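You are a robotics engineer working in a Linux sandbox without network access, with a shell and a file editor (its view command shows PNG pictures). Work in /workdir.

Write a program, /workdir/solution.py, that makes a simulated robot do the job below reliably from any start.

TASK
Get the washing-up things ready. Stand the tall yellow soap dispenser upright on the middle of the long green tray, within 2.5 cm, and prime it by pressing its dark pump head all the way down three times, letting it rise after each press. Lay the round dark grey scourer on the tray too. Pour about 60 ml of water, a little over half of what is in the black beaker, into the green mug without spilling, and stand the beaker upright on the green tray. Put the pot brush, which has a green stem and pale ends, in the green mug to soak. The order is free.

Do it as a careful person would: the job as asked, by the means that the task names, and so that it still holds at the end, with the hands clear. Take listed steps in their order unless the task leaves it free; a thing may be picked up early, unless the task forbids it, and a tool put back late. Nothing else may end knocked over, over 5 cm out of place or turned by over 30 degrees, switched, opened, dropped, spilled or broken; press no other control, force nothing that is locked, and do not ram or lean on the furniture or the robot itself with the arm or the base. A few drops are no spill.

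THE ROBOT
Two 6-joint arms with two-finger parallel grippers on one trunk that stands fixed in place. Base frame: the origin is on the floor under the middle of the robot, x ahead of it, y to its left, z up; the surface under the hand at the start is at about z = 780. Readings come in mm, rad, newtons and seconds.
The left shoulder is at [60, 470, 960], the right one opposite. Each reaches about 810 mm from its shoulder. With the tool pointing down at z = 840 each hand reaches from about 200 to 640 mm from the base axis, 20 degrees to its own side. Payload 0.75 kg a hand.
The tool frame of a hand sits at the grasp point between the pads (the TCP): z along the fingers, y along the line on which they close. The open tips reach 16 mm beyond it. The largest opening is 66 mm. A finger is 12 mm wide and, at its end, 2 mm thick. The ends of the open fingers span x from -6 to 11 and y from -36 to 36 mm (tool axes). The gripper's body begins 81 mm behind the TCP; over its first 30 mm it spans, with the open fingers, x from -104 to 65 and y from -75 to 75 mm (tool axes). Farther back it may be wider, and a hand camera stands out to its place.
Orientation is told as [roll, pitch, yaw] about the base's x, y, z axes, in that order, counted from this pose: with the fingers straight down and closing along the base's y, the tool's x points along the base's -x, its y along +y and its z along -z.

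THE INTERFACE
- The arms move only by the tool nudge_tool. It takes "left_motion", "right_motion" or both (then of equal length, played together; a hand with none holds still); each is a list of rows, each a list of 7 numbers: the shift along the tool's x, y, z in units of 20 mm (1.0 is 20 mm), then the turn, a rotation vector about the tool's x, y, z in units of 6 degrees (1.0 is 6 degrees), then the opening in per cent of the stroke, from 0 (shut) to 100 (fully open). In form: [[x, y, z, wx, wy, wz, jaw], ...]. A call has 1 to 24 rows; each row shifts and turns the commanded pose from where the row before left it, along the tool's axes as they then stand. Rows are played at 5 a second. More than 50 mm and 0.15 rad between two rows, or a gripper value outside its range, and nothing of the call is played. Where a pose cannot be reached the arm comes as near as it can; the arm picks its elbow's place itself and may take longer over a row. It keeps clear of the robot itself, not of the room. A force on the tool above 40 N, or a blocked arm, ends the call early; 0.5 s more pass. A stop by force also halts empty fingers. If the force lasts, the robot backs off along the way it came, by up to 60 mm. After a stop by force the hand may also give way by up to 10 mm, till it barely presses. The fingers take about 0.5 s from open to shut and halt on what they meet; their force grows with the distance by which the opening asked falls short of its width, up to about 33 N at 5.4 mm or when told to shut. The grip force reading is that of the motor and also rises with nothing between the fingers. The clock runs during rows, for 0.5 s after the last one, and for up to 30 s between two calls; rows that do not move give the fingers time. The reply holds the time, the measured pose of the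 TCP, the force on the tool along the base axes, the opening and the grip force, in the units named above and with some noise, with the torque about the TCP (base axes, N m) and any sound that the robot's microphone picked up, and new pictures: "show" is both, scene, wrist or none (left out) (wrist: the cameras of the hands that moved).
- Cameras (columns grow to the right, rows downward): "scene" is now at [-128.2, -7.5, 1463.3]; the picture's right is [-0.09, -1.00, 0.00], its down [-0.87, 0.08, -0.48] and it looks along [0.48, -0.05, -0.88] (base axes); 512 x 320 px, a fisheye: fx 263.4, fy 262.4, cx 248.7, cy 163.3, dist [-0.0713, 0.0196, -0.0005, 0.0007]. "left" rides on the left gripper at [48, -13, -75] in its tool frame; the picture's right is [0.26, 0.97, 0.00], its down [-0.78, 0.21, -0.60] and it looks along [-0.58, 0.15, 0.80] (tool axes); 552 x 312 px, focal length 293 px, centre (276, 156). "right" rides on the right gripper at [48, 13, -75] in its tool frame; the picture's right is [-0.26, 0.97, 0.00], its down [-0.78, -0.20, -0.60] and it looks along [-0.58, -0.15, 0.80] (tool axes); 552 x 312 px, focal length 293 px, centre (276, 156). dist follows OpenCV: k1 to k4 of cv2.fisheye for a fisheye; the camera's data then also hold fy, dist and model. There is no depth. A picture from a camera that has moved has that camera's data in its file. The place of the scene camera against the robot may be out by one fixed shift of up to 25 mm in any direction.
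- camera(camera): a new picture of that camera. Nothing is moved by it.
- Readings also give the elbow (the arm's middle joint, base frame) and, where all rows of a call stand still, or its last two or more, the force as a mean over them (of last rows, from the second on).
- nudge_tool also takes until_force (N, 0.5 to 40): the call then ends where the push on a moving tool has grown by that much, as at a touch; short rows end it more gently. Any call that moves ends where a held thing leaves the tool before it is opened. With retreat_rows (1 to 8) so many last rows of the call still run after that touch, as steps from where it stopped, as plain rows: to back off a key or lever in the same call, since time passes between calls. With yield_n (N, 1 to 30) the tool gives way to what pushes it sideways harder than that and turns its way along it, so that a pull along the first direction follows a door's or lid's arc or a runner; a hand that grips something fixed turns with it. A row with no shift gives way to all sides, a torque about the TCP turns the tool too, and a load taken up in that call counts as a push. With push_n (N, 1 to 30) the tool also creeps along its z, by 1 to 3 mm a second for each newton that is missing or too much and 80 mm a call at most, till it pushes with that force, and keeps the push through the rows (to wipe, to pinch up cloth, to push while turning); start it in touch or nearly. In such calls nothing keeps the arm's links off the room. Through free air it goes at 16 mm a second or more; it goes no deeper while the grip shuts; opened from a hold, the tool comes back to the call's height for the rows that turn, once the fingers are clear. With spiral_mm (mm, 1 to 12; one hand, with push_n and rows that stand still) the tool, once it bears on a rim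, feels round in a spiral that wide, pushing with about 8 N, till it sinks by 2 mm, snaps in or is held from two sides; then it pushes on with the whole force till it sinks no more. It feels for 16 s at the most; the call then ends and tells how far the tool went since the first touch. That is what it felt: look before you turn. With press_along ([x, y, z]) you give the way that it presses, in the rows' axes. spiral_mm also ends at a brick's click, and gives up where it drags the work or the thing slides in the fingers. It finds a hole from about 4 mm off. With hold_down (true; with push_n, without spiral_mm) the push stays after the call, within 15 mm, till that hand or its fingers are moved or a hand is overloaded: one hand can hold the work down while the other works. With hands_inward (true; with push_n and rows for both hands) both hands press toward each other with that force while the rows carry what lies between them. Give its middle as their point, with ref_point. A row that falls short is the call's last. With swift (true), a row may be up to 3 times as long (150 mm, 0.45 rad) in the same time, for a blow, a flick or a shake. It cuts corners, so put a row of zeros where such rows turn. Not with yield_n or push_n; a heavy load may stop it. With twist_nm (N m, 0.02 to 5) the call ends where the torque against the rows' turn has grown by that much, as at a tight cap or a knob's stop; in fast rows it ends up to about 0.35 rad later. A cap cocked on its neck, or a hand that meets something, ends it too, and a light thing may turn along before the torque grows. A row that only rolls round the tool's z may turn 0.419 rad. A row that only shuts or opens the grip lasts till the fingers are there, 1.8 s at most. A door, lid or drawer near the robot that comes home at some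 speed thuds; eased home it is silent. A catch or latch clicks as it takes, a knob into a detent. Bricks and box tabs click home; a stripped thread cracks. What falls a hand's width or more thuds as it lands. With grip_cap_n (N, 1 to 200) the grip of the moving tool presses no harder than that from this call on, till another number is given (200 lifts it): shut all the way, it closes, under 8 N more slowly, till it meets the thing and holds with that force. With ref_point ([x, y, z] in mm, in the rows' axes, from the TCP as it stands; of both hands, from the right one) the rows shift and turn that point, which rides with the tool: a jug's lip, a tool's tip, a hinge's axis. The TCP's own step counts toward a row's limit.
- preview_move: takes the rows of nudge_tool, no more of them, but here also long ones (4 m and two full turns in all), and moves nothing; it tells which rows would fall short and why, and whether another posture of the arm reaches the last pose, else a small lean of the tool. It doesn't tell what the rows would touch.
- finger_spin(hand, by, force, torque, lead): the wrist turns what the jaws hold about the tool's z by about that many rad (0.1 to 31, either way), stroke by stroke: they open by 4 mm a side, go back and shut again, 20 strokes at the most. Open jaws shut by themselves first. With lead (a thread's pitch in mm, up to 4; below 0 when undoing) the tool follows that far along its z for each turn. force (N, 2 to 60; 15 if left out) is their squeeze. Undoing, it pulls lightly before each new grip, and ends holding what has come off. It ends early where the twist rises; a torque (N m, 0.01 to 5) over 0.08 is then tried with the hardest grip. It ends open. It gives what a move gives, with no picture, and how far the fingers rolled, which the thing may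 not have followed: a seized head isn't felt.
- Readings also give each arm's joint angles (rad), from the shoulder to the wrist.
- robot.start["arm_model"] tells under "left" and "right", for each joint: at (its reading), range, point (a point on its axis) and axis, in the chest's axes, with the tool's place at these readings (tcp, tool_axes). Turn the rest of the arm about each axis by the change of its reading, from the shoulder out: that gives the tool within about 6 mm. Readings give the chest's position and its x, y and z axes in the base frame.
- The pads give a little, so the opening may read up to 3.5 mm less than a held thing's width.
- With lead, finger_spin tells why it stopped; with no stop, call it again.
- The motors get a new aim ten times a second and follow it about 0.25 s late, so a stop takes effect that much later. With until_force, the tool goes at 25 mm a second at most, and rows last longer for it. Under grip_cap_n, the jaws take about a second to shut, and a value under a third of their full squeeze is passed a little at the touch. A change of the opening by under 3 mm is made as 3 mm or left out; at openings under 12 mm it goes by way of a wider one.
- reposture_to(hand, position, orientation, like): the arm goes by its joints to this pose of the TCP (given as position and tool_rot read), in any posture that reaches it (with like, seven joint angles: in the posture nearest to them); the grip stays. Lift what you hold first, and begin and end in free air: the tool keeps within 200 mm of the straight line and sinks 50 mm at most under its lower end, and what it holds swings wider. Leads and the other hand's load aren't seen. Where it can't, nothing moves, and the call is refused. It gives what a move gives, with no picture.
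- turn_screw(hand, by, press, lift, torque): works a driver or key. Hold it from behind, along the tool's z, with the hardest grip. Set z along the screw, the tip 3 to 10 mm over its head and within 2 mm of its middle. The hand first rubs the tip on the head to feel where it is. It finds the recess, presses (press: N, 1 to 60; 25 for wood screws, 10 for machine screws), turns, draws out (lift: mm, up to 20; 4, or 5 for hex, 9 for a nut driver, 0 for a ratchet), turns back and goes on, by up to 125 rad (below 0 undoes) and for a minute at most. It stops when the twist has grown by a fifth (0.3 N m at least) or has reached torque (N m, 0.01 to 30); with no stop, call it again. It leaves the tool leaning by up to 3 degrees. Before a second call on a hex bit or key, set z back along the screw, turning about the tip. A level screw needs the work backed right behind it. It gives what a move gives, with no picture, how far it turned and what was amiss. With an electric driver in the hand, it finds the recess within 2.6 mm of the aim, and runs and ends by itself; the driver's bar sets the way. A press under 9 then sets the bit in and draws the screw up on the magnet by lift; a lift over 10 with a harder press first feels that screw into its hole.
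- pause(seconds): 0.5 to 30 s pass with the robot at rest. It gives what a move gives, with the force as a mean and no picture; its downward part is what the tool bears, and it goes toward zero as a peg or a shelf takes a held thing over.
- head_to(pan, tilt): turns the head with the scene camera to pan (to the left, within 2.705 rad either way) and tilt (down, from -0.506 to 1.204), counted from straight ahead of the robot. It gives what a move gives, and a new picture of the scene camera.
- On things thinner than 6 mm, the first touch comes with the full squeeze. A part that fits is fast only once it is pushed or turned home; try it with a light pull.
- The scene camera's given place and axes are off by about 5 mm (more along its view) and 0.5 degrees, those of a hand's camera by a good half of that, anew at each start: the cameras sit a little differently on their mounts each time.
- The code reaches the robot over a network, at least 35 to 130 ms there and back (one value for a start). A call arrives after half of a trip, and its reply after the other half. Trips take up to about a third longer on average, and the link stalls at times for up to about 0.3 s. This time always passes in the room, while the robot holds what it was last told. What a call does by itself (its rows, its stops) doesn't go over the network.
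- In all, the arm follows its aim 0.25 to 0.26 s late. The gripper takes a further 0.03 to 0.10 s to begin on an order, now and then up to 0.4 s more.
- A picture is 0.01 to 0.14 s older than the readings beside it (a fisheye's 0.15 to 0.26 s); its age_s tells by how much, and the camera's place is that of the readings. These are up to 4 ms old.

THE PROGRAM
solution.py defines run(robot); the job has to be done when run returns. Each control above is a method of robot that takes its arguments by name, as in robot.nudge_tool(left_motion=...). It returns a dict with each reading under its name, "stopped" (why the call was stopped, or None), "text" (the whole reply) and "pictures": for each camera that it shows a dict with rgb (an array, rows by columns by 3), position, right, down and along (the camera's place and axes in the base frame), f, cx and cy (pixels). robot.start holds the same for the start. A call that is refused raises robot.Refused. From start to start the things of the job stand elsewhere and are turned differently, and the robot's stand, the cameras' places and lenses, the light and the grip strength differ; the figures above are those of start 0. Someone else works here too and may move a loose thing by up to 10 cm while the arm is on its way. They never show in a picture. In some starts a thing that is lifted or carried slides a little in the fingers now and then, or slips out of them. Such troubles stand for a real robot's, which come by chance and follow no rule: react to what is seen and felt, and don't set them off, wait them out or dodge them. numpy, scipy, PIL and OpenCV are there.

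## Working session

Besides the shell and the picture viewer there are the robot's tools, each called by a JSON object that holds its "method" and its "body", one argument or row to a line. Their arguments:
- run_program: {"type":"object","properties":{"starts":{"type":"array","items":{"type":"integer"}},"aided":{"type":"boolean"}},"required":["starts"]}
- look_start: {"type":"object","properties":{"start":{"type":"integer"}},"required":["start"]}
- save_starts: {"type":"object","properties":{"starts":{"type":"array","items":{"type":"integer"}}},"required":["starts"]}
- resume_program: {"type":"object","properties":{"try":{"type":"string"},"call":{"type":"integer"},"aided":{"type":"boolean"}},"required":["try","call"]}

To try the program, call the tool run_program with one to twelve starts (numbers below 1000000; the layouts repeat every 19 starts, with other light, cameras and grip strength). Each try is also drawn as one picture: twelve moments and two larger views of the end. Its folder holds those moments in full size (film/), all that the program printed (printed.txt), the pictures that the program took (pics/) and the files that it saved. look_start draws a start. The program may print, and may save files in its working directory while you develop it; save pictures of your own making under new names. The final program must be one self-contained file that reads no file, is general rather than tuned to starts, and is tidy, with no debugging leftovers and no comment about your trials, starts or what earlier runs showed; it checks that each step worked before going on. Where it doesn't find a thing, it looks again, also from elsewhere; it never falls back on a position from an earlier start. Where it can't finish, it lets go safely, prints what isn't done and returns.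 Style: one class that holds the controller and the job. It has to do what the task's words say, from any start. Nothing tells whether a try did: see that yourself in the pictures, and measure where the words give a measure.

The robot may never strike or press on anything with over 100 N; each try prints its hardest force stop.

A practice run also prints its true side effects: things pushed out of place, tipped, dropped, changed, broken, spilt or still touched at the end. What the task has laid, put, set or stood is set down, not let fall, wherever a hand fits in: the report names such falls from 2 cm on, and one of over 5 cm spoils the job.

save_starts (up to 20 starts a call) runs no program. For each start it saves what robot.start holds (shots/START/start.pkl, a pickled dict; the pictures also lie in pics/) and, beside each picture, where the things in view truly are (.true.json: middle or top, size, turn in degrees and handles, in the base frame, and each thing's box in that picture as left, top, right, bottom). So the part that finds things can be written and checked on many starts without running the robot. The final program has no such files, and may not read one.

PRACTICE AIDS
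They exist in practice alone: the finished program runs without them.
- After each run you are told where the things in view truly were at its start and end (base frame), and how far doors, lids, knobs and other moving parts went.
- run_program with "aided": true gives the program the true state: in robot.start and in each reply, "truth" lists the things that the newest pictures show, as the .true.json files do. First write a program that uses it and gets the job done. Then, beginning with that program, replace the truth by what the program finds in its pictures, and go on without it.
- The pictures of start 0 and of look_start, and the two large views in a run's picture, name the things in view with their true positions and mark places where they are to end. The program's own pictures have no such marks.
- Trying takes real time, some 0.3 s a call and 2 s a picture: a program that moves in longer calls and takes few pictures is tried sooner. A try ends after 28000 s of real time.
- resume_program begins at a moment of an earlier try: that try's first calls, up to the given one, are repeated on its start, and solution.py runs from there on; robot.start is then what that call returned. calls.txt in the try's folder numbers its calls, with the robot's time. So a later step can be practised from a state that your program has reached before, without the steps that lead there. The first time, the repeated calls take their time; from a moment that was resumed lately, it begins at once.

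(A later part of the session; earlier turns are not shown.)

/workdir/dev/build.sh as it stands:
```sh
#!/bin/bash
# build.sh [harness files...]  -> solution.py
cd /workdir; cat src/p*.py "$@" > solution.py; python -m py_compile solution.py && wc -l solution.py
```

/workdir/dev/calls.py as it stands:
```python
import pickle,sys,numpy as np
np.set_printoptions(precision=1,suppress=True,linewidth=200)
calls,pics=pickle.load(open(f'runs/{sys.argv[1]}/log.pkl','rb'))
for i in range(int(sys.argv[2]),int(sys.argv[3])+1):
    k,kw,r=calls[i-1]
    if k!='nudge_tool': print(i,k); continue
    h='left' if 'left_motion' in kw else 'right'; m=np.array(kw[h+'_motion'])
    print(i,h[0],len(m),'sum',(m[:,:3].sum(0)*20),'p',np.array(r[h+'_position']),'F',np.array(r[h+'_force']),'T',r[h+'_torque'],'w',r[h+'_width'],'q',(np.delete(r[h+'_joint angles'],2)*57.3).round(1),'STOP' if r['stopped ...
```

```bash
cd /workdir; cat src/p5_move* src/p6_plan*
```

```text
    # Moving

    def joints(self, hand):
        """The joint angles as they read."""
        return np.delete(self.readings[hand + "_joint angles"], 2)

    def joint_errors(self, hand):
        return self.state[SLOT[hand + " joints"]]

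    def pose_at(self, hand, joints):
        """Where the tool truly is when the joints read so."""
        return forward(hand, joints + self.joint_errors(hand))

    def misreading(self, hand, joints, errors):
        """What takes a pose on the hand from where it reads to where it is."""
        return forward(hand, joints + errors) @ np.linalg.inv(forward(hand, joints))

    def read_pose(self, hand):
        roll, pitch, yaw = self.readings[hand + "_tool_rot"]
        return shift(self.readings[hand + "_position"]) @ turn(Z, yaw) @ turn(Y, pitch) @ turn(X, roll) @ turn(Y, np.pi)

    def tool(self, hand):
        return self.misreading(hand, self.joints(hand), self.joint_errors(hand)) @ self.read_pose(hand)

    def solve(self, hand, poses):
        """The joint readings that truly bring the tool to these poses; NaN where none do."""
        joints = inverse(hand, poses) - self.joint_errors(hand)
        joints[~np.all((joints > JOINT_LOW + 0.04) & (joints < JOINT_HIGH - 0.04), -1)] = np.nan
        return joints

    def follow(self, hand, poses):
        """The joint path from where the arm is through poses."""
        path = self.solve(hand, poses)
        if not np.all(np.abs(np.diff([self.joints(hand), *path], axis=0)) < 1.6):
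            raise Setback(f"the {hand} hand cannot reach its goal")
        return path

    def commands_for(self, hand, start, path):
        """The commands under which the soft joints follow a path."""
        arm, commands = self.arms[hand], []
        reaches = np.linalg.norm((place_of(forward(hand, path)) - SHOULDER[hand])[:, :2], axis=1)
        for before, joints, reach in zip([start, *path], path, reaches):
            arm.sliding = np.clip(arm.sliding + (joints - before) / (0.2 * DEG), -1, 1)
            command = (joints + arm.trim[0] - reach * SAG_BY_REACH
                       + arm.sliding * (arm.trim[1] + FRICTION + reach * FRICTION_BY_REACH))
            commands.append(np.clip(command, JOINT_LOW + 0.01, JOINT_HIGH - 0.01))
        return np.array(commands)

    def by_turns(self, hand, path):
        """The path with shoulder and elbow taking turns wherever they work against each other at a stretch.

        The force reading includes the joints' friction, and that of both at once would stop the arm.
        """
        both, rows = np.array([0, 1, 1, 0, 0, 0]), [self.joints(hand)]
        for joints in path:
            shoulder, elbow = (joints - rows[-1])[1:3] / DEG
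            hard = self.arms[hand].stopped or (self.held_by(hand) == "dispenser" and shoulder < -0.1)
            if joints[2] < (80 if hard else 43) * DEG and min(shoulder, elbow) < -0.1 and max(shoulder, elbow) > -0.3:
                lifted = np.where(both, np.minimum(rows[-1], joints), joints)
                rows.extend(np.repeat([rows[-1] - 0.5 * DEG * both, lifted - 0.5 * DEG * both, lifted], 2, 0))
            rows.append(joints)
        return np.array(rows[1:])

    def send(self, hand, commands, **options):
        """Play joint commands, one a row; tell whether all were played."""
        arm = self.arms[hand]
        limit = 3 if options.get("swift") else 1
        poses = [forward(hand, arm.command)]
        for start, end in zip([arm.command, *commands], commands):
            step = to_vector(np.linalg.inv(poses[-1]) @ forward(hand, end))
            count = int(max(np.linalg.norm(step[:3]) / 46, np.linalg.norm(step[3:]) / 0.14) / limit) + 1
            poses.extend(forward(hand, np.linspace(start, end, count + 1)[1:]))
        steps = to_vector(np.linalg.inv(poses[:-1]) @ np.array(poses[1:])) / np.repeat([20, 6 * DEG], 3)
        rows = np.column_stack([steps, np.full(len(steps), arm.jaw)]).tolist()
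        for first in range(0, len(rows), 24):
            self.readings = self.robot.nudge_tool(**{hand + "_motion": rows[first:first + 24]}, **options)
            arm.stopped = bool(self.readings["stopped"])
            if arm.stopped or any("out of reach" in key for key in self.readings):
                arm.command, arm.sliding = self.joints(hand), np.zeros(6)
                return False
        arm.command = commands[-1]
        return True

    def glide(self, hand, path, pace, free=True):
        """Follow a joint path at pace (mm a row), easing in and out; in free air, learn from the miss."""
        path = refine(np.vstack([self.joints(hand), path]), 0.02)
        poses = forward(hand, path)
        steps = to_vector(np.linalg.inv(poses[:-1]) @ poses[1:])
        effort = np.max([np.linalg.norm(steps[:, :3], axis=1) / pace,
                         np.linalg.norm(steps[:, 3:], axis=1) / (0.04 + 0.002 * pace),
                         np.abs(np.diff(path, axis=0)).max(1) / 0.13], 0)
        rows = np.r_[0, np.cumsum(effort + 1e-6)]
        marks = np.linspace(0, rows[-1], int(rows[-1] / (9 if self.held_by(hand) else 19)) + 2)
        for start, end in zip(marks, marks[1:]):
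            count = int(end - start) + (3 if end - start > 2 else 2)
            speeds = np.minimum(np.minimum(np.arange(count), np.arange(count)[::-1]) + 0.7, 3)
            progress = start + (end - start) * np.cumsum(speeds) / speeds.sum()
            piece = np.column_stack([np.interp(progress, rows, angles) for angles in path.T])
            played = self.send(hand, self.commands_for(hand, self.joints(hand), self.by_turns(hand, piece)))
            self.check_hold(hand)
            if not played:
                return False
        if free:
            arm, miss = self.arms[hand], path[-1] - self.joints(hand)
            miss = np.clip(miss, -1.5 * DEG, 1.5 * DEG)
            arm.trim = np.clip(arm.trim + [0.6 * miss, 0.25 * miss * arm.sliding], *TRIM_RANGE)
        return True

    def miss(self, hand, pose):
        return np.linalg.norm(place_of(self.tool(hand) - pose))

    def move_to(self, hand, pose, pace, free=False):
        """Move straight to a pose; a stop on the way gets one more go."""
        if not any(self.glide(hand, self.follow(hand, between(self.tool(hand), pose)), pace, free) for _ in range(2)):
            raise Setback(f"the {hand} hand is held up")

    def home_in(self, hand, pose, within):
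        """In free air, go on correcting till the tool is that near to a pose, or at length twice that."""
        for allowed in np.linspace(within, 2 * within, 5):
            if self.miss(hand, pose) < allowed:
                return
            self.move_to(hand, pose, 10, free=True)
        if self.miss(hand, pose) > max(2 * within, 7):
            raise Setback(f"the {hand} hand does not get to its goal")

    def sink(self, hand, step, reach):
        """Lower the aim step by step; after each, yield how far the tool has sunk, lags, and just went."""
        start, aim, sunk = self.tool(hand), self.joints(hand), 0.0
        for depth in np.arange(step, reach, step):
            path = inverse(hand, shift(0, 0, [-depth]) @ start) - self.joint_errors(hand)
            if not np.all(np.abs(path - aim) < 0.5) or not self.send(hand, self.commands_for(hand, aim, path)):
                return
            aim, before, sunk = path[-1], sunk, place_of(start - self.tool(hand))[Z]
            yield sunk, depth - sunk, sunk - before

    def set_jaw(self, hand, width):
        """Open or shut the fingers to a width, and tell the width that they come to."""
        arm = self.arms[hand]
        arm.jaw = float(np.clip(100 * width / OPENING, 0, 100))
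        self.send(hand, np.tile(arm.command, (3, 1)))
        return self.readings[hand + "_width"]

    def rest_joints(self, hand):
        return self.solve(hand, aimed([290, 470 * SIDE[hand], TABLE + 400], 0, np.pi / 2))

    def wake(self, hand):
        """Bring an arm to its resting pose, from where its commands are counted."""
        joints = self.rest_joints(hand)
        pose = forward(hand, joints)
        self.readings = self.robot.reposture_to(hand=hand, position=place_of(pose).tolist(), orientation=[0.0] * 3,
                                                like=np.insert(joints, 2, 0).tolist())
        self.arms[hand].command = joints

    # Planning

    def layout(self):
        """The stance of each thing that stands somewhere known."""
        return {name: self.stance(name) for name in self.standing()}

    def held_by(self, hand):
        return next((name for name, thing in self.things.items() if thing.hand == hand), None)

    def clutter_gap(self, points):
        """How far points are from whatever else the pictures have shown on the table."""
        if self.room is None:
            relief = self.relief.reshape(len(RELIEF_GRID[X]), -1, 1)
            self.room = ndimage.distance_transform_edt(np.arange(1, 40) * RELIEF_STEP >= relief) * RELIEF_STEP
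        cells = (points - [RELIEF_GRID[X][0], RELIEF_GRID[Y][0], TABLE]) / RELIEF_STEP
        inside = np.clip(cells, 0, np.subtract(self.room.shape, 1))
        nearest = tuple(np.moveaxis(inside.round().astype(int), -1, 0))
        return self.room[nearest] + RELIEF_STEP * np.linalg.norm(cells - inside, axis=-1)

    def crowding(self, centres, reaches, layout):
        """The cost of balls (..., count, 3) that come near the things of a layout."""
        cost = np.zeros(centres.shape[:-2])
        for name, stance in layout.items():
            x, y, z = np.moveaxis(transform(np.linalg.inv(stance), centres), -1, 0)
            gaps = [np.hypot(np.maximum(np.hypot(x - middle, y) - radius, 0), z - np.clip(z, bottom, top))
                    for middle, radius, bottom, top in COLUMNS[name]]
            if name == "tray":
                gaps = [np.hypot(beyond_rim(stance, centres), np.maximum(z - HEIGHT[name], 0)) + 5]
            cost += nearness((np.min(gaps, 0) - reaches).min(-1)) * (0.4 if name == "tray" else 1)
        return cost

    def risk(self, hand, joints, layout, slack=0.0, load=False):
        """The cost of postures by how near the arm, and with load what it holds, comes to anything."""
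        centres, radii = self.balls(hand, joints, load)
        reaches = radii * np.where(np.arange(len(radii)) < len(HAND_BALLS) + 9, 1.4, 1) + 4 + slack
        floor = centres[..., Z] - self.table_top() - 1.25 * radii - slack
        clutter = (self.clutter_gap(centres) - reaches).min(-1)
        others, other_radii = (part[::3] for part in self.balls(OTHER[hand], self.joints(OTHER[hand])))
        apart = np.linalg.norm(centres[..., ::3, None, :] - others, axis=-1) - other_radii - radii[::3, None] - 90
        return (self.crowding(centres, reaches, layout) + excess(-floor.min(-1), 0, 3) + excess(-clutter, -5, 12)
                + nearness(apart.min((-2, -1))))

    def rate(self, hand, poses, layout):
        """Rate options that are each a run of tool poses (hold, option, step); failures bring in some chance."""
        joints = self.solve(hand, poses)
        possible = ~np.isnan(joints).any((2, 3))
        runs, cost = joints[possible], np.full(possible.shape, np.inf)
        if len(runs):
            jumps = excess(np.abs(np.diff(runs, axis=1)).max(-1), 0.6, 0.3).sum(1)
            cost[possible] = (self.risk(hand, runs, layout) + strain(runs)).max(1) + jumps
        cost += 0.5 * self.failures[self.task] * self.random.random(cost.shape)
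        return SimpleNamespace(cost=cost, joints=np.nan_to_num(joints), poses=poses)

    def stops_at(self, hand, name, holds, point, layout, azimuths=None):
        """Ways to have a thing stand at a point in the hand: lifted, standing, and with the hand drawn back."""
        azimuths = bearing(hand, point) + AZIMUTHS if azimuths is None else azimuths
        poses = shift(point) @ turn(Z, azimuths) @ holds[:, None]
        in_mug = name in BRUSHES and np.linalg.norm(point - place_of(layout["mug"])) < 25
        runs = np.stack([shift(0, 0, HEIGHT["mug"] + 35 if in_mug else HOVER_HEIGHT) @ poses, poses,
                         poses @ shift(0, 0, -STAND_OFF)], 2)
        stops = self.rate(hand, runs, {other: layout[other] for other in layout
                                       if other != name and not (in_mug and other == "mug")})
        stops.cost += 0.3 * (1 - np.cos(azimuths - bearing(hand, point)))
        return stops

    def stops_to_pour(self, hand, holds, layout):
        """Ways to wait beside the mug, low if there is room, and to tip the beaker forward or to one side."""
        mug, others = place_of(layout["mug"]), {name: layout[name] for name in layout if name != "beaker"}
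        azimuths, sides, heights = (grid.ravel() for grid in np.meshgrid(
            bearing(hand, mug) + AZIMUTHS, POUR_SIDES, [CARRY_HEIGHT, HEIGHT["mug"]]))
        headings = (azimuths + sides)[:, None]
        beakers = np.concatenate([beside(mug, headings, np.column_stack([heights, 0 * heights + HEIGHT["mug"]])),
                                  pouring(mug, headings, np.array([38, 55, 73]) * DEG, POUR_GAP)], 1)
        stops = self.rate(hand, beakers @ turn(Z, -sides)[:, None] @ holds[:, None, None], others)
        stops.cost += (self.crowding(transform(beakers[:, 0], np.array([[0, 0, 20], [0, 0, 70]])), 36, others)
                       + (sides / (60 * DEG)) ** 2 + 1.5 * (heights > CARRY_HEIGHT)
                       + excess(-stops.joints[:, :, 2:, 2].min(2), -55 * DEG, 10 * DEG))
        stops.headings, stops.sides = azimuths + sides, sides
        return stops

    def choose(self, chain, joints=None):
        """The best first of some stops that follow each other with one hold: (cost, hold, option)."""
        def change(before, after):
            return 0.4 * (before[..., 3] - after[..., 3]) ** 2

        cost = chain[-1].cost
        for stops, later in zip(chain[-2::-1], chain[::-1]):
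            cost = stops.cost + (change(stops.joints[:, :, None, 0], later.joints[:, None, :, 0]) + cost[:, None]).min(2)
        if joints is not None:
            cost = cost + change(joints, chain[0].joints[:, :, 0])
        return cost.min(), *np.unravel_index(cost.argmin(), cost.shape)

    def plan_move(self, name, goal, layout, pour, hands=HANDS):
        """The best hand and grasp to bring a thing to a goal, by way of the mug if it is to be poured."""
        plans = []
        for hand in hands:
            holds, stance = holds_on(name), layout[name]
            yaw = np.arctan2(stance[Y, X], stance[X, X])
            azimuths = {"brush": np.array([yaw, yaw + np.pi]), "fallen brush": np.array([yaw])}.get(name)
            chain = [self.stops_at(hand, name, LYING @ holds if name == "fallen brush" else holds, place_of(stance),
                                   layout, azimuths),
                     self.stops_at(hand, name, holds, goal, layout)]
            if name == "dispenser":
                chain[0].cost += excess(np.linalg.norm((place_of(stance) - SHOULDER[hand])[:2]), LIFTING_REACH, 35)
            if pour and np.isfinite(self.choose(chain)[0]):
                chain.insert(1, self.stops_to_pour(hand, holds, layout))
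            cost, hold, option = self.choose(chain)
            plans.append(SimpleNamespace(cost=cost, name=name, hand=hand, pour=pour, origin=place_of(stance),
                                         grasp=chain[0].poses[hold, option, 1], ready=chain[0].joints[hold, option, 2]))
        return min(plans, key=lambda plan: plan.cost)

    def plan_press(self, layout, hands=HANDS):
        """The best hand and pose to set shut fingertips on the pump head."""
        stance, plans = layout["dispenser"], []
        head = transform(stance, np.array([[3, 0, HEIGHT["dispenser"]]]))[0]
        dips = np.arange(15, 61, 9)[:, None] * DEG
        for hand in hands:
            azimuths = bearing(hand, head) + AZIMUTHS
            poses = aimed(head, azimuths, dips) @ shift(-TIP)
            stops = self.rate(hand, shift(0, 0, [35, -30]) @ poses[:, :, None],
                              {name: layout[name] for name in layout if name != "dispenser"})
            over_nozzle = np.maximum(-np.cos(azimuths - np.arctan2(stance[Y, X], stance[X, X])), 0)
            stops.cost += excess(-dips, -40 * DEG, 20 * DEG) * (1 + over_nozzle)
            cost, dip, option = self.choose([stops])
            plans.append(SimpleNamespace(cost=cost, hand=hand, ready=stops.joints[dip, option, 0], origin=place_of(stance),
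                                         touch=poses[dip, option]))
        return min(plans, key=lambda plan: plan.cost)

    def has_room(self, name, layout, spots, radius):
        """Whether the table is bare within a radius of each spot."""
        others = {other: layout[other] for other in layout if other not in (name, "tray")}
        return ((self.crowding(spots[:, None] + [0, 0, 10], radius - 10, others) < 0.4)
                & (self.clutter_gap(spots) > radius) & (beyond_rim(layout["tray"], spots) > radius))

    def free_spots(self, name, layout):
        """Points on the table where a thing can stand with room around it."""
        spots = np.array([(x, y, self.table_top()) for x in range(300, 561, 50) for y in range(-300, 301, 50)])
        roomy = self.has_room(name, layout, spots, 60)
        if not roomy.any():
            raise Setback(f"there is no room for the {name}")
        return spots[roomy]

    def viewpoint(self, hand, point, distance):
        """The best posture from which the hand's camera sees a point between the fingertips: (cost, joints)."""
        eye = EYE * [1, SIDE[hand], 1]
        ray = unit([0, 0, TIP[Z]] - eye)
        stretch, drop, swing = (grid.ravel() for grid in np.meshgrid(
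            [1, 1.2, 1.45, 1.75], np.arange(-8, 33, 8) * DEG, np.arange(-45, 46, 15) * DEG))
        poses = (aimed(point, bearing(hand, point) + swing, VIEW_DIP - drop + np.arctan2(-ray[X], ray[Z]))
                 @ shift(-eye - distance * stretch[:, None] * ray))
        layout = self.layout()
        stops = self.rate(hand, poses[None, :, None], layout)
        sight = point + np.linspace(0.1, 1, 14)[:, None] * (transform(poses, eye[None]) - point)
        hiding = {name: stance for name, stance in layout.items()
                  if name != "tray" and np.linalg.norm((place_of(stance) - point)[:2]) > 30}
        centres, radii = self.balls(OTHER[hand], self.joints(OTHER[hand]), load=True)
        past_arm = (np.linalg.norm(sight[:, :, None] - centres, axis=-1) - radii).min((1, 2))
        stops.cost += (np.minimum(self.crowding(sight, 15, hiding), 5) + np.minimum(excess(-past_arm, -45, 15), 9)
                       + 2 * (stretch - 1) + (drop / (13 * DEG)) ** 2 + (swing / (50 * DEG)) ** 2)
        cost, _, option = self.choose([stops], self.joints(hand))
        return cost, stops.joints[0, option, 0]

    def route(self, hand, goal):
        """The safest short joint path to a goal, by a net of waypoints; what is held stays low and upright."""
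        ends, name = np.array([self.joints(hand), goal]), self.held_by(hand)
        first, last = self.pose_at(hand, ends)
        shares = np.r_[np.zeros(11), np.ones(11), self.random.uniform(0.1, 0.9, 40 if name else 24)]
        offsets = np.column_stack([self.random.normal(0, 55, (len(shares), 2)), self.random.uniform(0, 240, len(shares))])
        offsets[:4] = offsets[11:15] = np.outer([35, 75, 125, 190], [0, 0, 1])
        poses = shift(place_of(first) + shares[:, None] * place_of(last - first) + offsets)
        if name:
            poses[np.r_[4:7, 15:18, 38:62], Z, 3] = self.table_top() + CARRY_HEIGHT + self.hold_of(hand)[Z, 3]
        swing = to_vector(last @ np.linalg.inv(first))[3:]
        poses[:, :3, :3] = Rotation.from_rotvec(shares[:, None] * swing).as_matrix() @ first[:3, :3]
        nodes = np.vstack([ends, self.rest_joints(hand), self.solve(hand, poses)])
        nodes = nodes[~np.isnan(nodes).any(1)]
        starts, stops = np.triu_indices(len(nodes), 1)
        places = place_of(forward(hand, nodes))
        lengths = np.maximum(np.linalg.norm(places[stops] - places[starts], axis=1),
                             150 * np.abs(nodes[stops] - nodes[starts]).max(1))
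        counts = (lengths / 28).astype(int) + 1
        edge = np.repeat(np.arange(len(counts)), counts)
        along = (np.arange(len(edge)) - np.repeat(np.cumsum(counts) - counts, counts) + 0.5) / counts[edge]
        samples = nodes[starts[edge]] + along[:, None] * (nodes[stops] - nodes[starts])[edge]
        cost = 0.3 + self.risk(hand, samples, self.layout(), slack=10, load=True) + 0.3 * strain(samples)
        if name:
            stances = self.pose_at(hand, samples) @ self.things[name].grip
            cost += 0.8 * np.clip((stances[:, Z, 3] - self.table_top() - HOVER_HEIGHT) / 30, 0, 1)
            if name != "brush":
                cost += excess(np.arccos(np.minimum(stances[:, Z, Z], 1)), 3 * DEG, 4 * DEG)
        net = np.zeros((len(nodes), len(nodes)))
        net[starts, stops] = 0.1 + np.bincount(edge, cost) * lengths / counts / 100
        before = csgraph.dijkstra(net, directed=False, indices=1, return_predecessors=True)[1]
        order = [0]
        while order[-1] != 1:
            order.append(before[order[-1]])
        return nodes[order[1:]]

    def goal_of(self, name, layout, side):
        """Where a thing's foot belongs; side (+1, -1) tells at which end of the tray the beaker stands."""
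        if name in BRUSHES:
            return place_of(layout["mug"]) + [0, 0, FLOOR]
        along = layout["tray"][:3, X] * np.sign(layout["tray"][Y, X])
        return place_of(layout["tray"]) + [0, 0, FLOOR] + along * side * TRAY_END * {"beaker": 1, "scourer": -1}.get(name, 0)

    def plan_order(self, todo, layout, side, known):
        """The cost of moving all these things in the best order, and the plan for the first of them."""
        if todo and todo not in known:
            ways = []
            for name in sorted(todo):
                if name not in BRUSHES or not self.must_pour() or "beaker" not in todo:
                    goal = self.goal_of(name, layout, side)
                    plan = self.plan_move(name, goal, layout, name == "beaker" and self.must_pour())
                    later = self.plan_order(todo - {name}, {**layout, name: shift(goal)}, side, known)[0]
                    cost = min(plan.cost, RELAY_COST[name == "scourer"] + 2)
                    ways.append((cost * (1 + 0.01 * len(todo)) + later, plan))
            known[todo] = min(ways, key=lambda way: way[0])
        return known.get(todo, (0, None))

    def plan_relay(self, name, goal, layout, pour):
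        """The best spot on the table from which a thing can go on to a goal in a second move: (cost, plan, spot)."""
        spots, ways = self.free_spots(name, layout), []
        for spot in spots[np.argsort(np.linalg.norm(spots[:, :2] - [430, 0], axis=1))[:14]]:
            for early in {pour, False}:
                first = self.plan_move(name, spot, layout, early)
                second = self.plan_move(name, goal, {**layout, name: shift(spot)}, pour and not early)
                ways.append((first.cost + second.cost + RELAY_COST[name == "scourer"] + second.pour, first, spot))
        return min(ways, key=lambda way: way[0])
```

```bash
cd /workdir; cat src/p7_job*
```

```text
    # Handling

    def check_hold(self, hand):
        """Make sure that the fingers still hold what they held, and as they held it."""
        name = self.held_by(hand)
        if not name or -4 < self.readings[hand + "_width"] - self.arms[hand].width < 0.9:
            return
        thing, self.arms[hand].width = self.things[name], self.readings[hand + "_width"]
        if self.arms[hand].width < 4:
            self.settle(name, self.stance(name), 40)
            thing.dropped = thing.doubtful = True
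            raise Setback(f"the {name} has slipped from the fingers")
        thing.grip = thing.grip @ shift(0, 0, -SLIDE)
        raise Setback(f"the {name} has slid in the fingers")

    def travel(self, hand, goal):
        """Go to a posture by the safest route."""
        if not any(self.glide(hand, self.route(hand, goal), 18 if self.held_by(hand) else 32) for _ in range(3)):
            raise Setback(f"the {hand} arm is held up")

    def park(self, hand):
        if np.abs(self.joints(hand) - self.rest_joints(hand)).max() > 0.15:
            self.travel(hand, self.rest_joints(hand))
        if self.arms[hand].jaw < 100:
            self.set_jaw(hand, OPENING)

    def inspect(self, hands, point, distance):
        """Look at a point with the hand that has the better view of it."""
        (cost, joints), hand = min(((self.viewpoint(hand, point, distance), hand) for hand in hands),
                                   key=lambda choice: choice[0][0])
        if cost > HOPELESS:
            raise Setback("there is no place to look from")
        self.travel(hand, joints)
        return self.look(hand)

    def middle_of(self, name):
        return place_of(self.stance(name)) + [0, 0, HEIGHT[name] / 2]

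    def examine(self, hand, name, distance):
        """Take a close look at a thing, which has to be there."""
        view = self.inspect([hand], self.middle_of(name), distance)
        if name not in view.seen:
            self.things[name].doubtful = True
            raise Setback(f"the {name} is not where it seemed to be")
        return view

    def confirm(self, name, busy):
        """See where a thing is now, if need be with the hand that is not busy."""
        if name not in self.look("scene").seen:
            seen = self.inspect([OTHER[busy]], self.middle_of(name), 380).seen
            self.park(OTHER[busy])
            if name not in seen:
                raise Setback(f"the {name} is not to be seen")

    def pick_up(self, plan):
        """Take hold of a thing and lift it."""
        hand, name, arm, manner = plan.hand, plan.name, self.arms[plan.hand], GRASPS[plan.name]
        self.travel(hand, plan.ready)
        seen = self.look("scene").seen + self.look(hand).seen
        moved = place_of(self.stance(name)) - plan.origin
        if name not in seen or np.linalg.norm(moved) > 15:
            raise Setback(f"the {name} is no longer where it was")
        grasp = shift(moved) @ plan.grasp
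        self.home_in(hand, grasp @ shift(0, 0, min(manner.short, 0) - 34), 1.5)
        arm.release, arm.bare_trim = OPENING, arm.trim
        self.move_to(hand, grasp, 7)
        if self.miss(hand, grasp) > 8 or abs(self.set_jaw(hand, 0) - manner.width) > 6:
            raise Setback(f"the {name} is not between the fingers")
        arm.width, arm.release = self.readings[hand + "_width"], manner.release
        grip = np.linalg.inv(self.tool(hand)) @ self.stance(name)
        if name == "fallen brush":
            name, grip = self.rename(name, "brush"), grip @ LYING @ turn(Z, np.pi / 2)
        off_centre = transform(grip, np.array([[0, 0, manner.height]]))[0, Y]
        self.things[name].hand, self.things[name].grip = hand, shift(0, -off_centre, 0) @ grip
        self.home_in(hand, shift(0, 0, CARRY_HEIGHT) @ self.tool(hand), 8)
        self.look("scene")

    def hold_of(self, hand):
        """The tool's pose on what it holds, in a frame at the foot whose x is the tool's azimuth."""
        hold = np.linalg.inv(self.things[self.held_by(hand)].grip)
        return turn(Z, np.arctan2(hold[X, Y], hold[Y, Y])) @ hold

    def hover(self, hand, base, stops_for):
        """Carry what is held to the best of some stops, again if it or the base has moved: (stops, option)."""
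        thing = self.things[self.held_by(hand)]
        for _ in range(4):
            stops, before, grip = stops_for(), place_of(self.stance(base)), thing.grip
            cost, _, option = self.choose([stops], self.joints(hand))
            if cost > HOPELESS:
                raise Setback(f"the {hand} hand cannot get to the {base}")
            self.travel(hand, stops.joints[0, option, 0])
            self.confirm(base, hand)
            if np.linalg.norm(place_of(self.stance(base)) - before) < 8 and thing.grip is grip:
                return stops, option
        raise Setback(f"the {base} does not stay in its place")

    def put_down(self, hand, goal):
        """Carry what is held to goal() and stand it there."""
        name = self.held_by(hand)
        stops, option = self.hover(hand, "mug" if name == "brush" else "tray", lambda: self.stops_at(
            hand, name, self.hold_of(hand)[None], goal(), self.layout()))
        above, standing = stops.poses[0, option, :2]
        correction = shift(goal() - place_of(standing @ self.things[name].grip))
        self.home_in(hand, correction @ above, GRASPS[name].leeway)
        self.move_to(hand, shift(0, 0, 28) @ correction @ standing, 8)
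        self.lower(hand)

    def lower(self, hand):
        """Lower what is held till it stands, and let go."""
        name = self.held_by(hand)
        commands, stalls = [self.arms[hand].command], 0
        for _, lag, went in self.sink(hand, 4, place_of(self.stance(name))[Z] - TABLE + SLIDE + 28):
            commands.append(self.arms[hand].command)
            stalls = stalls + 1 if went < 1.6 else 0
            due = place_of(self.stance(name))[Z] < self.table_top() + FLOOR + 7
            if stalls >= 2 and lag > (8 if due else 26):
                break
        else:
            self.check_hold(hand)
            raise Setback(f"the {name} has not come to stand")
        self.send(hand, [commands[-stalls - 1]])
        self.settle(name, self.stance(name), 4)
        self.things[name].dropped = False
        self.let_go(hand)

    def let_go(self, hand):
        """Open the fingers, and draw them back from what they are around."""
        arm = self.arms[hand]
        self.set_jaw(hand, arm.release)
        arm.release, arm.trim = None, arm.bare_trim
        self.move_to(hand, self.tool(hand) @ shift(0, 0, -STAND_OFF), 9)

    def set_aside(self, hand):
        """Stand what is held on the table: right where it is if there is room, else on a free spot."""
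        name, layout = self.held_by(hand), self.layout()
        stance = self.stance(name)
        below = np.r_[place_of(stance)[:2], self.table_top()]
        lowered = self.solve(hand, shift(below - place_of(stance)) @ self.tool(hand))
        if (stance[Z, Z] > 0.99 and self.has_room(name, layout, below[None], 40)[0]
                and not np.isnan(lowered).any() and self.risk(hand, lowered, layout) < 6):
            return self.lower(hand)
        spots = self.free_spots(name, layout)
        costs = [self.choose([self.stops_at(hand, name, self.hold_of(hand)[None], spot, layout)], self.joints(hand))[0]
                 + np.linalg.norm(spot - below) / 200 for spot in spots]
        self.put_down(hand, lambda: spots[np.argmin(costs)])

    def pour(self, hand, in_beaker):
        """Tip the held beaker over the mug, briskly so that the water does not cling, and right it again."""
        stops, option = self.hover(hand, "mug", lambda: self.stops_to_pour(hand, self.hold_of(hand)[None], self.layout()))
        mug, heading = place_of(self.stance("mug")), stops.headings[option]
        hold, grip = turn(Z, -stops.sides[option]) @ self.hold_of(hand), self.things["beaker"].grip
        upright = beside(mug, heading, HEIGHT["mug"]) @ hold
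        low = brim_tilt(in_beaker) - 9 * DEG
        high = brim_tilt(in_beaker - PORTION + self.in_mug) + POUR_LEAD
        down = np.r_[np.arange(high, low, -4 * DEG)[::-1], [high] * 3]
        up = np.arange(high - 7 * DEG, low - 7 * DEG, -7 * DEG)
        self.move_to(hand, upright, 12, free=True)
        try:
            self.home_in(hand, pouring(mug, heading, low, POUR_GAP) @ hold, 2.5)
            self.look("scene")
            if np.linalg.norm(place_of(self.stance("mug")) - mug) > 10 or self.things["beaker"].grip is not grip:
                raise Setback("the beaker's lip is not over the mug")
            path = self.follow(hand, pouring(mug, heading, np.r_[down, up], POUR_GAP + np.r_[0 * down, 0 * up + 6]) @ hold)
            self.pours, self.in_mug, self.gauged = self.pours + 1, PORTION, False
            self.send(hand, self.commands_for(hand, self.joints(hand), path), swift=True)
        finally:
            self.move_to(hand, upright, 12)

    def bring(self, plan, goal):
        """Move a thing to goal(), and pour from it on the way if that is the plan."""
        hand, name = plan.hand, plan.name
        if name not in BRUSHES:
            self.inspect([hand], goal() + [0, 0, 30], 360)
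        if name in BRUSHES or plan.pour:
            self.examine(hand, "mug", 320)
        view = self.examine(hand, name, 270)
        in_beaker = self.water_in(view, name) if plan.pour else 0
        plan = self.plan_move(name, goal(), self.layout(), plan.pour, [hand])
        if plan.cost > HOPELESS or in_beaker is None:
            raise Setback(f"the {name} cannot be taken as planned")
        self.pick_up(plan)
        if plan.pour:
            self.pour(hand, in_beaker)
        self.put_down(hand, goal)

    def deliver(self, plan, goal):
        """Bring a thing to goal(), or first to a handier spot on the table if the direct move is a poor one."""
        if plan.cost > max(RELAY_COST):
            cost, first, spot = self.plan_relay(plan.name, goal(), self.layout(), plan.pour)
            if cost < plan.cost:
                return self.bring(first, lambda: spot)
        self.bring(plan, goal)

    def press(self, hand, touch):
        """Press the pump head down till it stops, and let it rise."""
        self.home_in(hand, shift(0, 0, 14) @ touch, 2.5)
        height, bottomed = place_of(self.tool(hand) - touch)[Z], False
        for sunk, lag, went in self.sink(hand, 8, 120):
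            bottomed = lag > 40 and went < 1.2
            if bottomed or sunk - height > PUMP_TRAVEL + 14:
                break
        depth = place_of(touch - self.tool(hand))[Z]
        self.move_to(hand, shift(0, 0, 28) @ touch, 8)
        if not bottomed or depth < PUMP_TRAVEL / 2:
            raise Setback("the pump head has not gone down")
        self.presses += 1

    def prime(self):
        hand = self.plan_press(self.layout()).hand
        self.examine(hand, "dispenser", 330)
        plan = self.plan_press(self.layout(), [hand])
        if plan.cost > HOPELESS:
            raise Setback("the pump head is out of reach")
        self.set_jaw(hand, 0)
        self.travel(hand, plan.ready)
        self.confirm("dispenser", hand)
        moved = place_of(self.stance("dispenser")) - plan.origin
        if np.linalg.norm(moved) > 10:
            raise Setback("the dispenser is no longer where it was")
        while self.presses < PRESSES:
            self.press(hand, shift(moved) @ plan.touch)

    # The job

    def must_pour(self):
        return self.in_mug < PORTION - 12 and self.pours < 3

    def in_place(self, name):
        base = "mug" if name == "brush" else "tray"
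        if not {name, base} <= set(self.known()) or self.things[name].dropped or name == "fallen brush":
            return False
        point = place_of(self.stance(name))
        if name == "dispenser":
            return np.linalg.norm((point - place_of(self.stance(base)))[:2]) < 18
        return self.rests_on(base, point, 8 if name == "brush" else 24)

    def undone(self):
        jobs = [f"the {name} is not in its place" for name in self.things if name in GRASPS and not self.in_place(name)]
        if abs(self.in_mug - PORTION) > 12:
            jobs.append(f"the mug holds about {self.in_mug:.0f} ml")
        if self.presses < PRESSES:
            jobs.append(f"the pump has been pressed {self.presses} times")
        return jobs

    def seek(self, name):
        """Look for a thing with the hands' cameras: where it was, and then all over the table."""
        thing = self.things[name]
        points = [self.middle_of(name)] * thing.found + [np.array([440, y, TABLE]) for y in (0, 200, -200, 380, -400)]
        for number, point in enumerate(points):
            view = self.inspect(HANDS, point, 450 if number else 330)
            self.park(view.camera)
            if any(self.things[seen] is thing for seen in view.seen):
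                return
            thing.doubtful = thing.found
        self.failures[name] += 2

    def take_stock(self):
        """With both arms out of the way, see where everything is and how much water the mug holds."""
        seen = self.look("scene").seen
        for name in list(self.things):
            if name in self.things and name not in seen and self.failures[name] < MOST_FAILURES:
                self.seek(name)
        if not self.gauged and "mug" in self.known():
            view = self.inspect(HANDS, self.middle_of("mug"), 240)
            self.park(view.camera)
            water = self.water_in(view, "mug")
            self.in_mug, self.gauged = self.in_mug if water is None else water, True

    def next_step(self):
        """Do the next piece of the job; tell whether there was one."""
        layout, known = self.layout(), self.known()
        wanted = [name for name in self.things if name in GRASPS and self.failures[name] < MOST_FAILURES
                  and (not self.in_place(name) or name == "beaker" and self.must_pour())]
        watered = not self.must_pour() or "beaker" in known or "beaker" not in wanted
        todo = frozenset(name for name in wanted if {name, "tray"} <= set(known) and (name not in BRUSHES or watered)
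                         and ("mug" in known or name not in BRUSHES and (name != "beaker" or not self.must_pour())))
        if todo:
            taken = [side for side in (1, -1) for name in ("beaker", "scourer") if self.in_place(name)
                     and np.linalg.norm(place_of(layout[name]) - self.goal_of(name, layout, side)) < TRAY_END]
            (_, plan), side = min(((self.plan_order(todo, layout, side, {}), side) for side in taken[:1] or (1, -1)),
                                  key=lambda choice: choice[0][0])
            self.task = plan.name
            self.deliver(plan, lambda: self.goal_of(plan.name, self.layout(), side))
        elif self.presses < PRESSES and self.in_place("dispenser") and self.failures["pump"] < MOST_FAILURES:
            self.task = "pump"
            self.prime()
        else:
            return bool(wanted) and max(self.failures["tray"], self.failures["mug"]) < MOST_FAILURES
        return True

    def clear_hands(self):
        """Stand down whatever is held, and bring both arms to rest."""
        for hand in HANDS:
            if self.held_by(hand):
                self.set_aside(hand)
            elif self.arms[hand].release:
                self.let_go(hand)
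        for hand in HANDS:
            self.park(hand)

    def get_ready(self):
        """Rest the arms, turn the head to the table, and let all three cameras see it."""
        for hand in HANDS:
            self.wake(hand)
        self.readings = self.robot.head_to(pan=0.0, tilt=HEAD_TILT)
        self.look("scene")
        self.ready = True
        for hand in HANDS:
            self.sight_fingers(hand)
        for hand in HANDS:
            self.inspect([hand], np.array([460, 70 * SIDE[hand], TABLE + 20]), 470)
            self.park(hand)

    def give_up(self):
        """Leave off safely: lower what is still held where it is, and draw the arms back."""
        for hand in HANDS if self.ready else ():
            with contextlib.suppress(Setback, self.robot.Refused):
                if self.held_by(hand):
                    self.lower(hand)
                elif self.arms[hand].release:
                    self.let_go(hand)
                self.park(hand)

    def run(self):
        for _ in range(MOST_ROUNDS):
            try:
                if not self.ready:
                    self.get_ready()
                self.clear_hands()
                self.take_stock()
                if not self.next_step():
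                    break
            except (Setback, self.robot.Refused) as setback:
                self.failures[self.task] += 1
                print(f"Trying again: {setback}.")
        else:
            self.give_up()
        print("Not done: " + "; ".join(self.undone()) + "." if self.undone() else "All is done.")


def run(robot):
    WashingUp(robot).run()
```

```bash
cd /workdir; cat dev/hlog.py; echo -----; cat dev/hpre.py; echo -----; cat dev/hvar.py; echo ----; cat dev/pour.json; cat dev/ed.py; tail -30 runs/028_start1/log.txt
```

```text
# ---- development wrapper (logs, pictures); not part of the final program
import pickle, time, traceback, os
np.set_printoptions(precision=1, suppress=True, linewidth=220)
TN={'soap dispenser':'dispenser','sponge tray':'tray','tea mug':'mug','beaker':'beaker','pot brush':'brush','steel scourer':'scourer','soap pump':'pump'}
class Spy:
    def __init__(s,robot): s.r=robot; s.start=robot.start; s.Refused=robot.Refused; s.calls=[]; s.truth={}; s.n=0; s.see(robot.start)
    def see(s,rep):
        for t in rep.get('truth',[]):
            if t['name'] in TN: s.truth[TN[t['name']]]=t
    def __getattr__(s,k):
        def f(**kw):
            rep=getattr(s.r,k)(**kw); s.n+=1; s.see(rep); s.last=rep
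            s.calls.append((k,kw,{a:b for a,b in rep.items() if a not in('pictures',)}))
            if rep.get('stopped') or any('out of reach' in a for a in rep): LOG('  STOP',rep.get('stopped'),[a for a in rep if 'out of reach' in a]); NOTE.append(f"stop@{s.n}:{str(rep.get('stopped'))[:12]}")
            snd=[l for l in rep.get('text','').split('\n') if 'sound' in l or 'heard' in l]
            if snd: LOG('  SOUND',snd); NOTE.append(f'sound@{s.n}')
            watch(rep)
            return rep
        return f
PREV={}
def watch(rep):
    w=W[0]
    if w is None: return
    keep=w.readings
    if 'left_position' in rep: w.readings=rep
    for t in rep.get('truth',[]):
        n=TN.get(t['name'])
        if n=='brush' and n not in w.things: n='fallen brush'
        if n not in w.things: continue
        h=w.things[n].hand; c=np.array(t['centre'],float); tilt=t.get('tilt',0)
        if h: c=transform(np.linalg.inv(w.tool(h)),c[None])[0] if 0 else c-transform(w.stance(n),np.array([[0,0,HEIGHT[n]/2]]))[0]; tilt=tilt-np.arccos(min(w.stance(n)[2,2],1))/DEG
        p=PREV.get(n)
        if h and p and p[0]!=h: p=PREV[n]=(h,p[1]-transform(w.stance(n),np.array([[0,0,HEIGHT[n]/2]]))[0]*[1,1,0]-[0,0,w.table_top()+w.things[n].lift+HEIGHT[n]/2],0)
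        if p is None or p[0]!=h: PREV[n]=(h,c,tilt); continue
        if np.linalg.norm(c-p[1])>(7 if h else 3) or abs(tilt-p[2])>5:
            LOG('  TRUE',n,'in hand' if h else 'loose',c-p[1],'tilt',float(tilt),'w',rep.get(str(h)+'_width'),'z',float(t['centre'][2]-TABLE-HEIGHT[n]/2)); PREV[n]=(h,c,tilt)
            if np.linalg.norm(c-p[1])>9: NOTE.append(f"{'slid' if h else 'moved'}:{n[:3]}@{w.robot.n}:{np.linalg.norm(c-p[1]):.0f}")
    w.readings=keep
LINES=[]; NOTE=[]; W=[None]
def LOG(*a): LINES.append(f'{W[0].robot.n:3d} '+' '.join(f'{x:.1f}' if isinstance(x,float) else str(x) for x in a))
def tpos(t,n):
    c=np.array(t['centre'][:2],float); y=t['yaw']*DEG
    return c-15*np.array([np.cos(y),np.sin(y)])*(n=='mug')
def overlay(w,view):
    im=np.uint8(255*(view.rgb[...,::-1]/255)**.75).copy(); cam=w.camera_pose(view,w.state)
    e=np.uint8(view.owner==len(PARTS)); im[(e-cv2.erode(e,None))>0]=(0,0,255)
    for n in w.things:
        if not w.things[n].found: continue
        for use in('find','turn'):
            for col,P,N,m in w.outline(view,cam,n,w.stance(n),use,70):
                u,d=project(view,cam,P)
                for p,v in zip(u,w.in_sight(view,n,u,d)):
                    if v: im[int(p[1]+.5),int(p[0]+.5)]=(255,255,0) if n in view.seen else (255,0,255)
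    return im
class Dev(WashingUp):
    def look(s,camera):
        before={n:place_of(s.stance(n)) for n in s.standing()}
        v=super().look(camera); cam=s.camera_pose(v,s.state); T=s.robot.truth
        sc=' '.join('%s%s%.2f/%.1f'%(n[:3],' ' if n in v.seen else '!',*m) for n in s.standing() for m in [s.match(v,cam,n,s.stance(n))] if m[1]>.2)
        mv=[f'{n} {place_of(s.stance(n))-before[n]}' for n in before if n in s.things and np.linalg.norm(place_of(s.stance(n))-before[n])>9]
        err=''
        if all(n.split()[-1] in T and s.things[n].found for n in s.things):
            E={n:place_of(s.stance(n))[:2]-tpos(T[n.split()[-1]],n) for n in s.things}; m=np.median(list(E.values()),0); err=' | '+' '.join(f'{n[:3]}{e-m}' for n,e in E.items() if np.linalg.norm(e-m)>4 or s.things[n].hand)
        LOG('look',camera,sc,err,*(['MOVED',mv] if mv else []))
        os.makedirs('ov',exist_ok=True); cv2.imwrite(f'ov/{s.robot.n:03d}_{camera}.jpg',overlay(s,v),[1,92])
        s.pics.append((s.robot.n,camera,s.robot.last,s.readings,s.state.copy(),s.doubt.copy(),{n:dict(vars(t)) for n,t in s.things.items()}))
        return v
    def sight_fingers(s,h):
        super().sight_fingers(h); LOG('seat',h,s.state[SLOT[h]][:3])
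    def watch_grip(s,v,n):
        g=s.things[n].grip; a=s.stance(n); m=s.match(v,s.camera_pose(v,s.state),n,a); super().watch_grip(v,n)
        LOG('  grip',n,'%.2f/%.1f'%m,*([] if s.things[n].grip is g else ['CHANGED',place_of(s.stance(n)-a),to_vector(np.linalg.inv(a)@s.stance(n))[3:]/DEG]))
        if s.things[n].grip is not g: NOTE.append(f'regrip:{n[:3]}@{s.robot.n}')
    def water_in(s,v,n):
        r=super().water_in(v,n); LOG('water',n,r); NOTE.append(f'{n} {r and round(r,1)}ml'); return r
    def glide(s,hand,path,pace,free=True):
        r=super().glide(hand,path,pace,free); m=place_of(s.tool(hand)-s.pose_at(hand,np.atleast_2d(path)[-1]))
        LOG(' glide',hand[0],len(path),'at',place_of(s.tool(hand)).round(),'miss',m,'q',(s.joints(hand)/DEG).round(),'w',s.readings[hand+'_width']); return r
    def sink(s,hand,step,reach):
        p=place_of(s.tool(hand)); o=[]
        try:
            for x in super().sink(hand,step,reach): o.append(round(float(x[2]),1)); yield x
        finally: LOG(' sink',o,'drift',place_of(s.tool(hand))-p,'z',float(place_of(s.stance(s.held_by(hand)))[2]-TABLE-s.state[SLOT['table']][0]) if s.held_by(hand) else '','F',s.readings[hand+'_force'])
    def set_jaw(s,hand,w):
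        r=super().set_jaw(hand,w); LOG(' jaw',hand[0],w,r); return r
def dump(s,name):
    pickle.dump({k:v for k,v in vars(s).items() if k not in('robot','pics')},open(name,'wb'))
def restore(robot,name,cls=None):
    w=W[0]=(cls or Dev)(Spy(robot)); w.pics=[]; vars(w).update(pickle.load(open(name,'rb'))); return w
def finish(w):
    print(*NOTE,f'calls {w.robot.n} t {w.readings["t"]:.0f} cpu {time.process_time():.0f}')
    open('log.txt','w').write('\n'.join(LINES)+'\n'); pickle.dump((w.robot.calls,w.pics),open('log.pkl','wb'))
def wrap(k):
    def f(s,*a):
        if k in('pour','take_stock','put_down','pick_up'): os.makedirs('st',exist_ok=True); dump(s,f'st/{s.robot.n}_{k}.pkl')
        d=[(f'{x.name if hasattr(x,"name") else ""} {x.hand} cost {x.cost:.1f} dip {np.arcsin(-x.grasp[2,2])/DEG:.0f}' if isinstance(x,SimpleNamespace) else x) for x in a if isinstance(x,(str,float,SimpleNamespace))]
        LOG(k.upper(),*d)
        if k=='bring': NOTE.append(a[0].name[:3]+a[0].hand[0].upper())
        try: return getattr(WashingUp,k)(s,*a)
        except Setback as e: LOG('SETBACK in',k,e); raise
    setattr(Dev,k,f)
for k in('bring','pick_up','put_down','pour','press','prime','seek','confirm','let_go','take_stock','set_aside','lower','examine'): wrap(k)
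def run(robot):
    w=W[0]=Dev(Spy(robot)); w.pics=[]; t0=time.process_time()
    try: w.run()
    except Exception: LOG(traceback.format_exc()); print(traceback.format_exc()[-600:])
    finally:
        finish(w)
-----

class Done(BaseException): pass
class Pre(Dev):
    def plan_order(s,todo,layout,side,known):
        c,p=WashingUp.plan_order(s,todo,layout,side,known)
        if len(todo)==4: p=s.plan_move('beaker',s.goal_of('beaker',layout,side),layout,True)
        return c,p
    def pour(s,hand,in_beaker):
        stops,option=s.hover(hand,'mug',lambda:s.stops_to_pour(hand,s.hold_of(hand)[None],s.layout()))
        s.exp=dict(hand=hand,heading=stops.headings[option],side=stops.sides[option],in_beaker=in_beaker)
        mug=place_of(s.stance('mug')); s.move_to(hand,beside(mug,s.exp['heading'],HEIGHT['mug'])@turn(Z,-s.exp['side'])@s.hold_of(hand),12,free=True)
        h=s.exp['heading']; s.inspect([OTHER[hand]],mug-55*np.array([np.cos(h),np.sin(h),0])+[0,0,60],300)
        print(s.exp,'calls',s.robot.n); dump(s,'state.pkl'); raise Done
def run(robot):
    w=W[0]=Pre(Spy(robot)); w.pics=[]
    try: w.run()
    except Done: pass
    finish(w)
-----

import json
def run(robot):
    P=json.load(open('/workdir/dev/pour.json')); w=restore(robot,f"/workdir/runs/{P['run']}/state.pkl"); e=w.exp; hand=e['hand']
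    mug=place_of(w.stance('mug'))+P.get('off',0)*np.array([np.cos(e['heading']),np.sin(e['heading']),0]); hold=turn(Z,-e['side'])@w.hold_of(hand); v=e['in_beaker']-0; gap=P.get('gap',POUR_GAP)
    upright=w.tool(hand); ims=[]
    def snap(): ims.append(robot.camera(camera=OTHER[hand])['pictures'][OTHER[hand]]['rgb'][...,::-1])
    snap()
    low=brim_tilt(v)-P.get('margin',9)*DEG; high=brim_tilt(v-PORTION)+P['lead']*DEG
    down=np.r_[np.arange(high,low,-P['rate']*DEG)[::-1],[high]*P['dwell']]; up=np.arange(high-P['back']*DEG,low-P['back']*DEG,-P['back']*DEG)
    w.home_in(hand,pouring(mug,e['heading'],low,gap)@hold,2.5); snap()
    path=w.follow(hand,pouring(mug,e['heading'],np.r_[down,up],gap+np.r_[0*down,0*up+6])@hold); t=w.readings['t']
    w.send(hand,w.commands_for(hand,w.joints(hand),path),swift=True); print(P,len(path),'rows',round(w.readings['t']-t,1),'s'); snap()
    w.move_to(hand,upright,12); snap(); w.readings=w.robot.pause(seconds=4); snap()
    w.move_to(hand,shift(0,SIDE[hand]*120,60)@upright,12); snap()
    view=w.inspect([OTHER[hand]],w.middle_of('mug'),240); w.water_in(view,'mug')
    cv2.imwrite('stages.png',np.vstack([np.hstack(ims[i:i+2]) for i in (0,2,4)]))
    finish(w)
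----
{"run":"025_start11","rate":8,"lead":14,"dwell":2,"back":12}
import glob
def sub(old,new,count=1):
    hits=[f for f in sorted(glob.glob('/workdir/src/p*.py')) if old in open(f).read()]
    assert len(hits)==1,(len(hits),old[:70])
    s=open(hits[0]).read(); assert count==0 or s.count(old)==count,(s.count(old),old[:70])
    open(hits[0],'w').write(s.replace(old,new))
def method(name,new):
    """replace a whole def (method or function) by new text ('' deletes)"""
    import re
    for f in sorted(glob.glob('/workdir/src/p*.py')):
        s=open(f).read(); m=re.search(r'^( *)def %s\(.*?(?=^\1(?:def |# |class )|^[^\s]|\Z)'%name,s[0:],re.S|re.M) if False else None
        L=s.split('\n')
        for i,l in enumerate(L):
            if re.match(r' *def %s\('%name,l) and len(l)-len(l.lstrip()) in (0,4):
                ind=len(l)-len(l.lstrip()); j=i+1
                while j<len(L) and (not L[j].strip() or len(L[j])-len(L[j].lstrip())>ind): j+=1
                k=j
                while not L[k-1].strip(): k-=1
                new=new.strip('\n')
                L[i:(k if new else j)]=new.split('\n') if new else []
                open(f,'w').write('\n'.join(L)); return
    raise KeyError(name)
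 13 BRING beaker left cost 0.9 dip 47
 14  glide l 2 at [ 466.  196. 1030.] miss [-0.3 -1.8  0.6] q [34. 18. 71.  4. 78.  7.] w 66.0
 15 look left tra 0.98/0.6 dis 0.82/0.6 bea 0.85/0.4  | bru[6.8 0.4]
 15 EXAMINE left mug
 16  glide l 1 at [ 309.   90. 1031.] miss [-0.4  0.2  1.4] q [56. 17. 72.  5. 86.  5.] w 66.0
 17 look left tra 0.93/0.4 mug 0.86/1.0 bea 0.65/0.9 bru 0.87/1.0 sco 0.95/1.0  | bru[ 5.3 -0.1] sco[5.  0.6]
 17 EXAMINE left beaker
 18  glide l 1 at [391. 231. 980.] miss [-3.4  0.5 -1.8] q [35.  9. 94.  5. 73.  4.] w 66.0
 19 look left tra 0.92/0.8 bea 0.71/1.0  | bru[ 5.1 -0. ] sco[4.7 0.5]
 19 water beaker 113.4
 19 PICK_UP beaker left cost 0.9 dip 26
 20  glide l 2 at [424. 188. 850.] miss [ 1.6 -1.3  0.7] q [ 59.  31. 113. -81.  58. 142.] w 66.0
 21 look scene tra 0.98/0.9 dis 0.87/0.6 mug 0.76/1.0 bru 0.80/1.0 sco 0.91/0.8  | bru[5.4 0.1] sco[4.1 0.4]
 22 look left tra!0.59/0.2 dis 0.75/0.4 bea 0.83/0.6  | bru[ 5.6 -0.2] sco[4.4 0.2]
 23  glide l 3 at [450. 196. 836.] miss [ 0.3 -0.3  1.7] q [ 55.  34. 111. -84.  57. 143.] w 66.0
 24  glide l 3 at [481. 205. 820.] miss [1.7 0.2 0.1] q [ 51.  38. 108. -88.  54. 143.] w 66.0
 25  jaw l 0 53.5
 26  glide l 3 at [482. 206. 853.] miss [ 0.4  2.2 -2.3] q [ 50.  33. 109. -85.  54. 138.] w 53.5
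 27   grip beaker 0.00/0.0
 27 look scene tra 0.97/0.7 dis 0.71/0.3 mug 0.75/1.0 bru 0.80/1.0 sco 0.94/0.7  | bea[-1.7 -2.7] bru[ 5.8 -0. ]
 29   STOP None ['left hand out of reach, approached as far as the arm can']
 29  glide l 4 at [278.  97. 854.] miss [-25.5  90.   -1.5] q [ 83.  33. 108. -66.  70. 142.] w 53.5
 30  glide l 2 at [304.   3. 864.] miss [-0.4 -4.5  8.5] q [ 81.  44.  83. -65.  72. 127.] w 53.5
 30 CONFIRM mug left
 31   grip beaker 0.00/0.0
 31 look scene tra 0.98/1.0 dis 0.90/1.0 mug 0.88/0.4 bru 0.79/1.0 sco 0.93/0.7  | tra[-4.3  1.5] dis[-4.5  0.1] bea[-0.3 -5.2] bru[4.5 0.1]
 32  glide l 5 at [304.   5. 918.] miss [-0.4 -2.5  2.6] q [ 81.  37.  83. -64.  74. 121.] w 53.5
 33  glide r 1 at [ 357. -152. 1055.] miss [ 3.4 -1.6  0.3] q [ 42.  11.  77.   9.  89. -61.] w 66.0
 34   grip beaker 0.65/0.5
 34 look right tra 0.89/0.6 mug 0.59/0.8  | tra[-3.8  1.8] bea[-0.5 -4.1] bru[4.2 0.3]
```

```bash
cd /workdir; dev/build.sh dev/hlog.py dev/hvar.py; echo '{"run":"028_start1","rate":4,"lead":7.3,"dwell":3,"back":7}' > dev/pour.json; python dev/calls.py 028_start1 27 31
```

```text
1684 solution.py
27 camera
28 l 10 sum [  75.4    6.5 -103.8] p [358.2 182.3 845.7] F [-3.5 12.4  4. ] T [-0.2, 0.19, -0.26] w 53.5 q [ 68.5  28.5 117.4 -75.1  62.8 144.3] 
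29 l 10 sum [  62.4  -55.6 -101.4] p [276.2 105.8 843.8] F [-1.3 15.8  4.3] T [-0.17, 0.17, -0.31] w 53.5 q [ 83.2  33.3 107.8 -66.2  70.  141.6] 
30 l 9 sum [  -5.5 -101.7    5.8] p [303.2   7.8 853.6] F [-3.8 19.2  3.1] T [0.07, -0.09, 0.21] w 53.5 q [ 81.5  43.9  82.8 -64.9  71.9 126.9] 
31 camera
```

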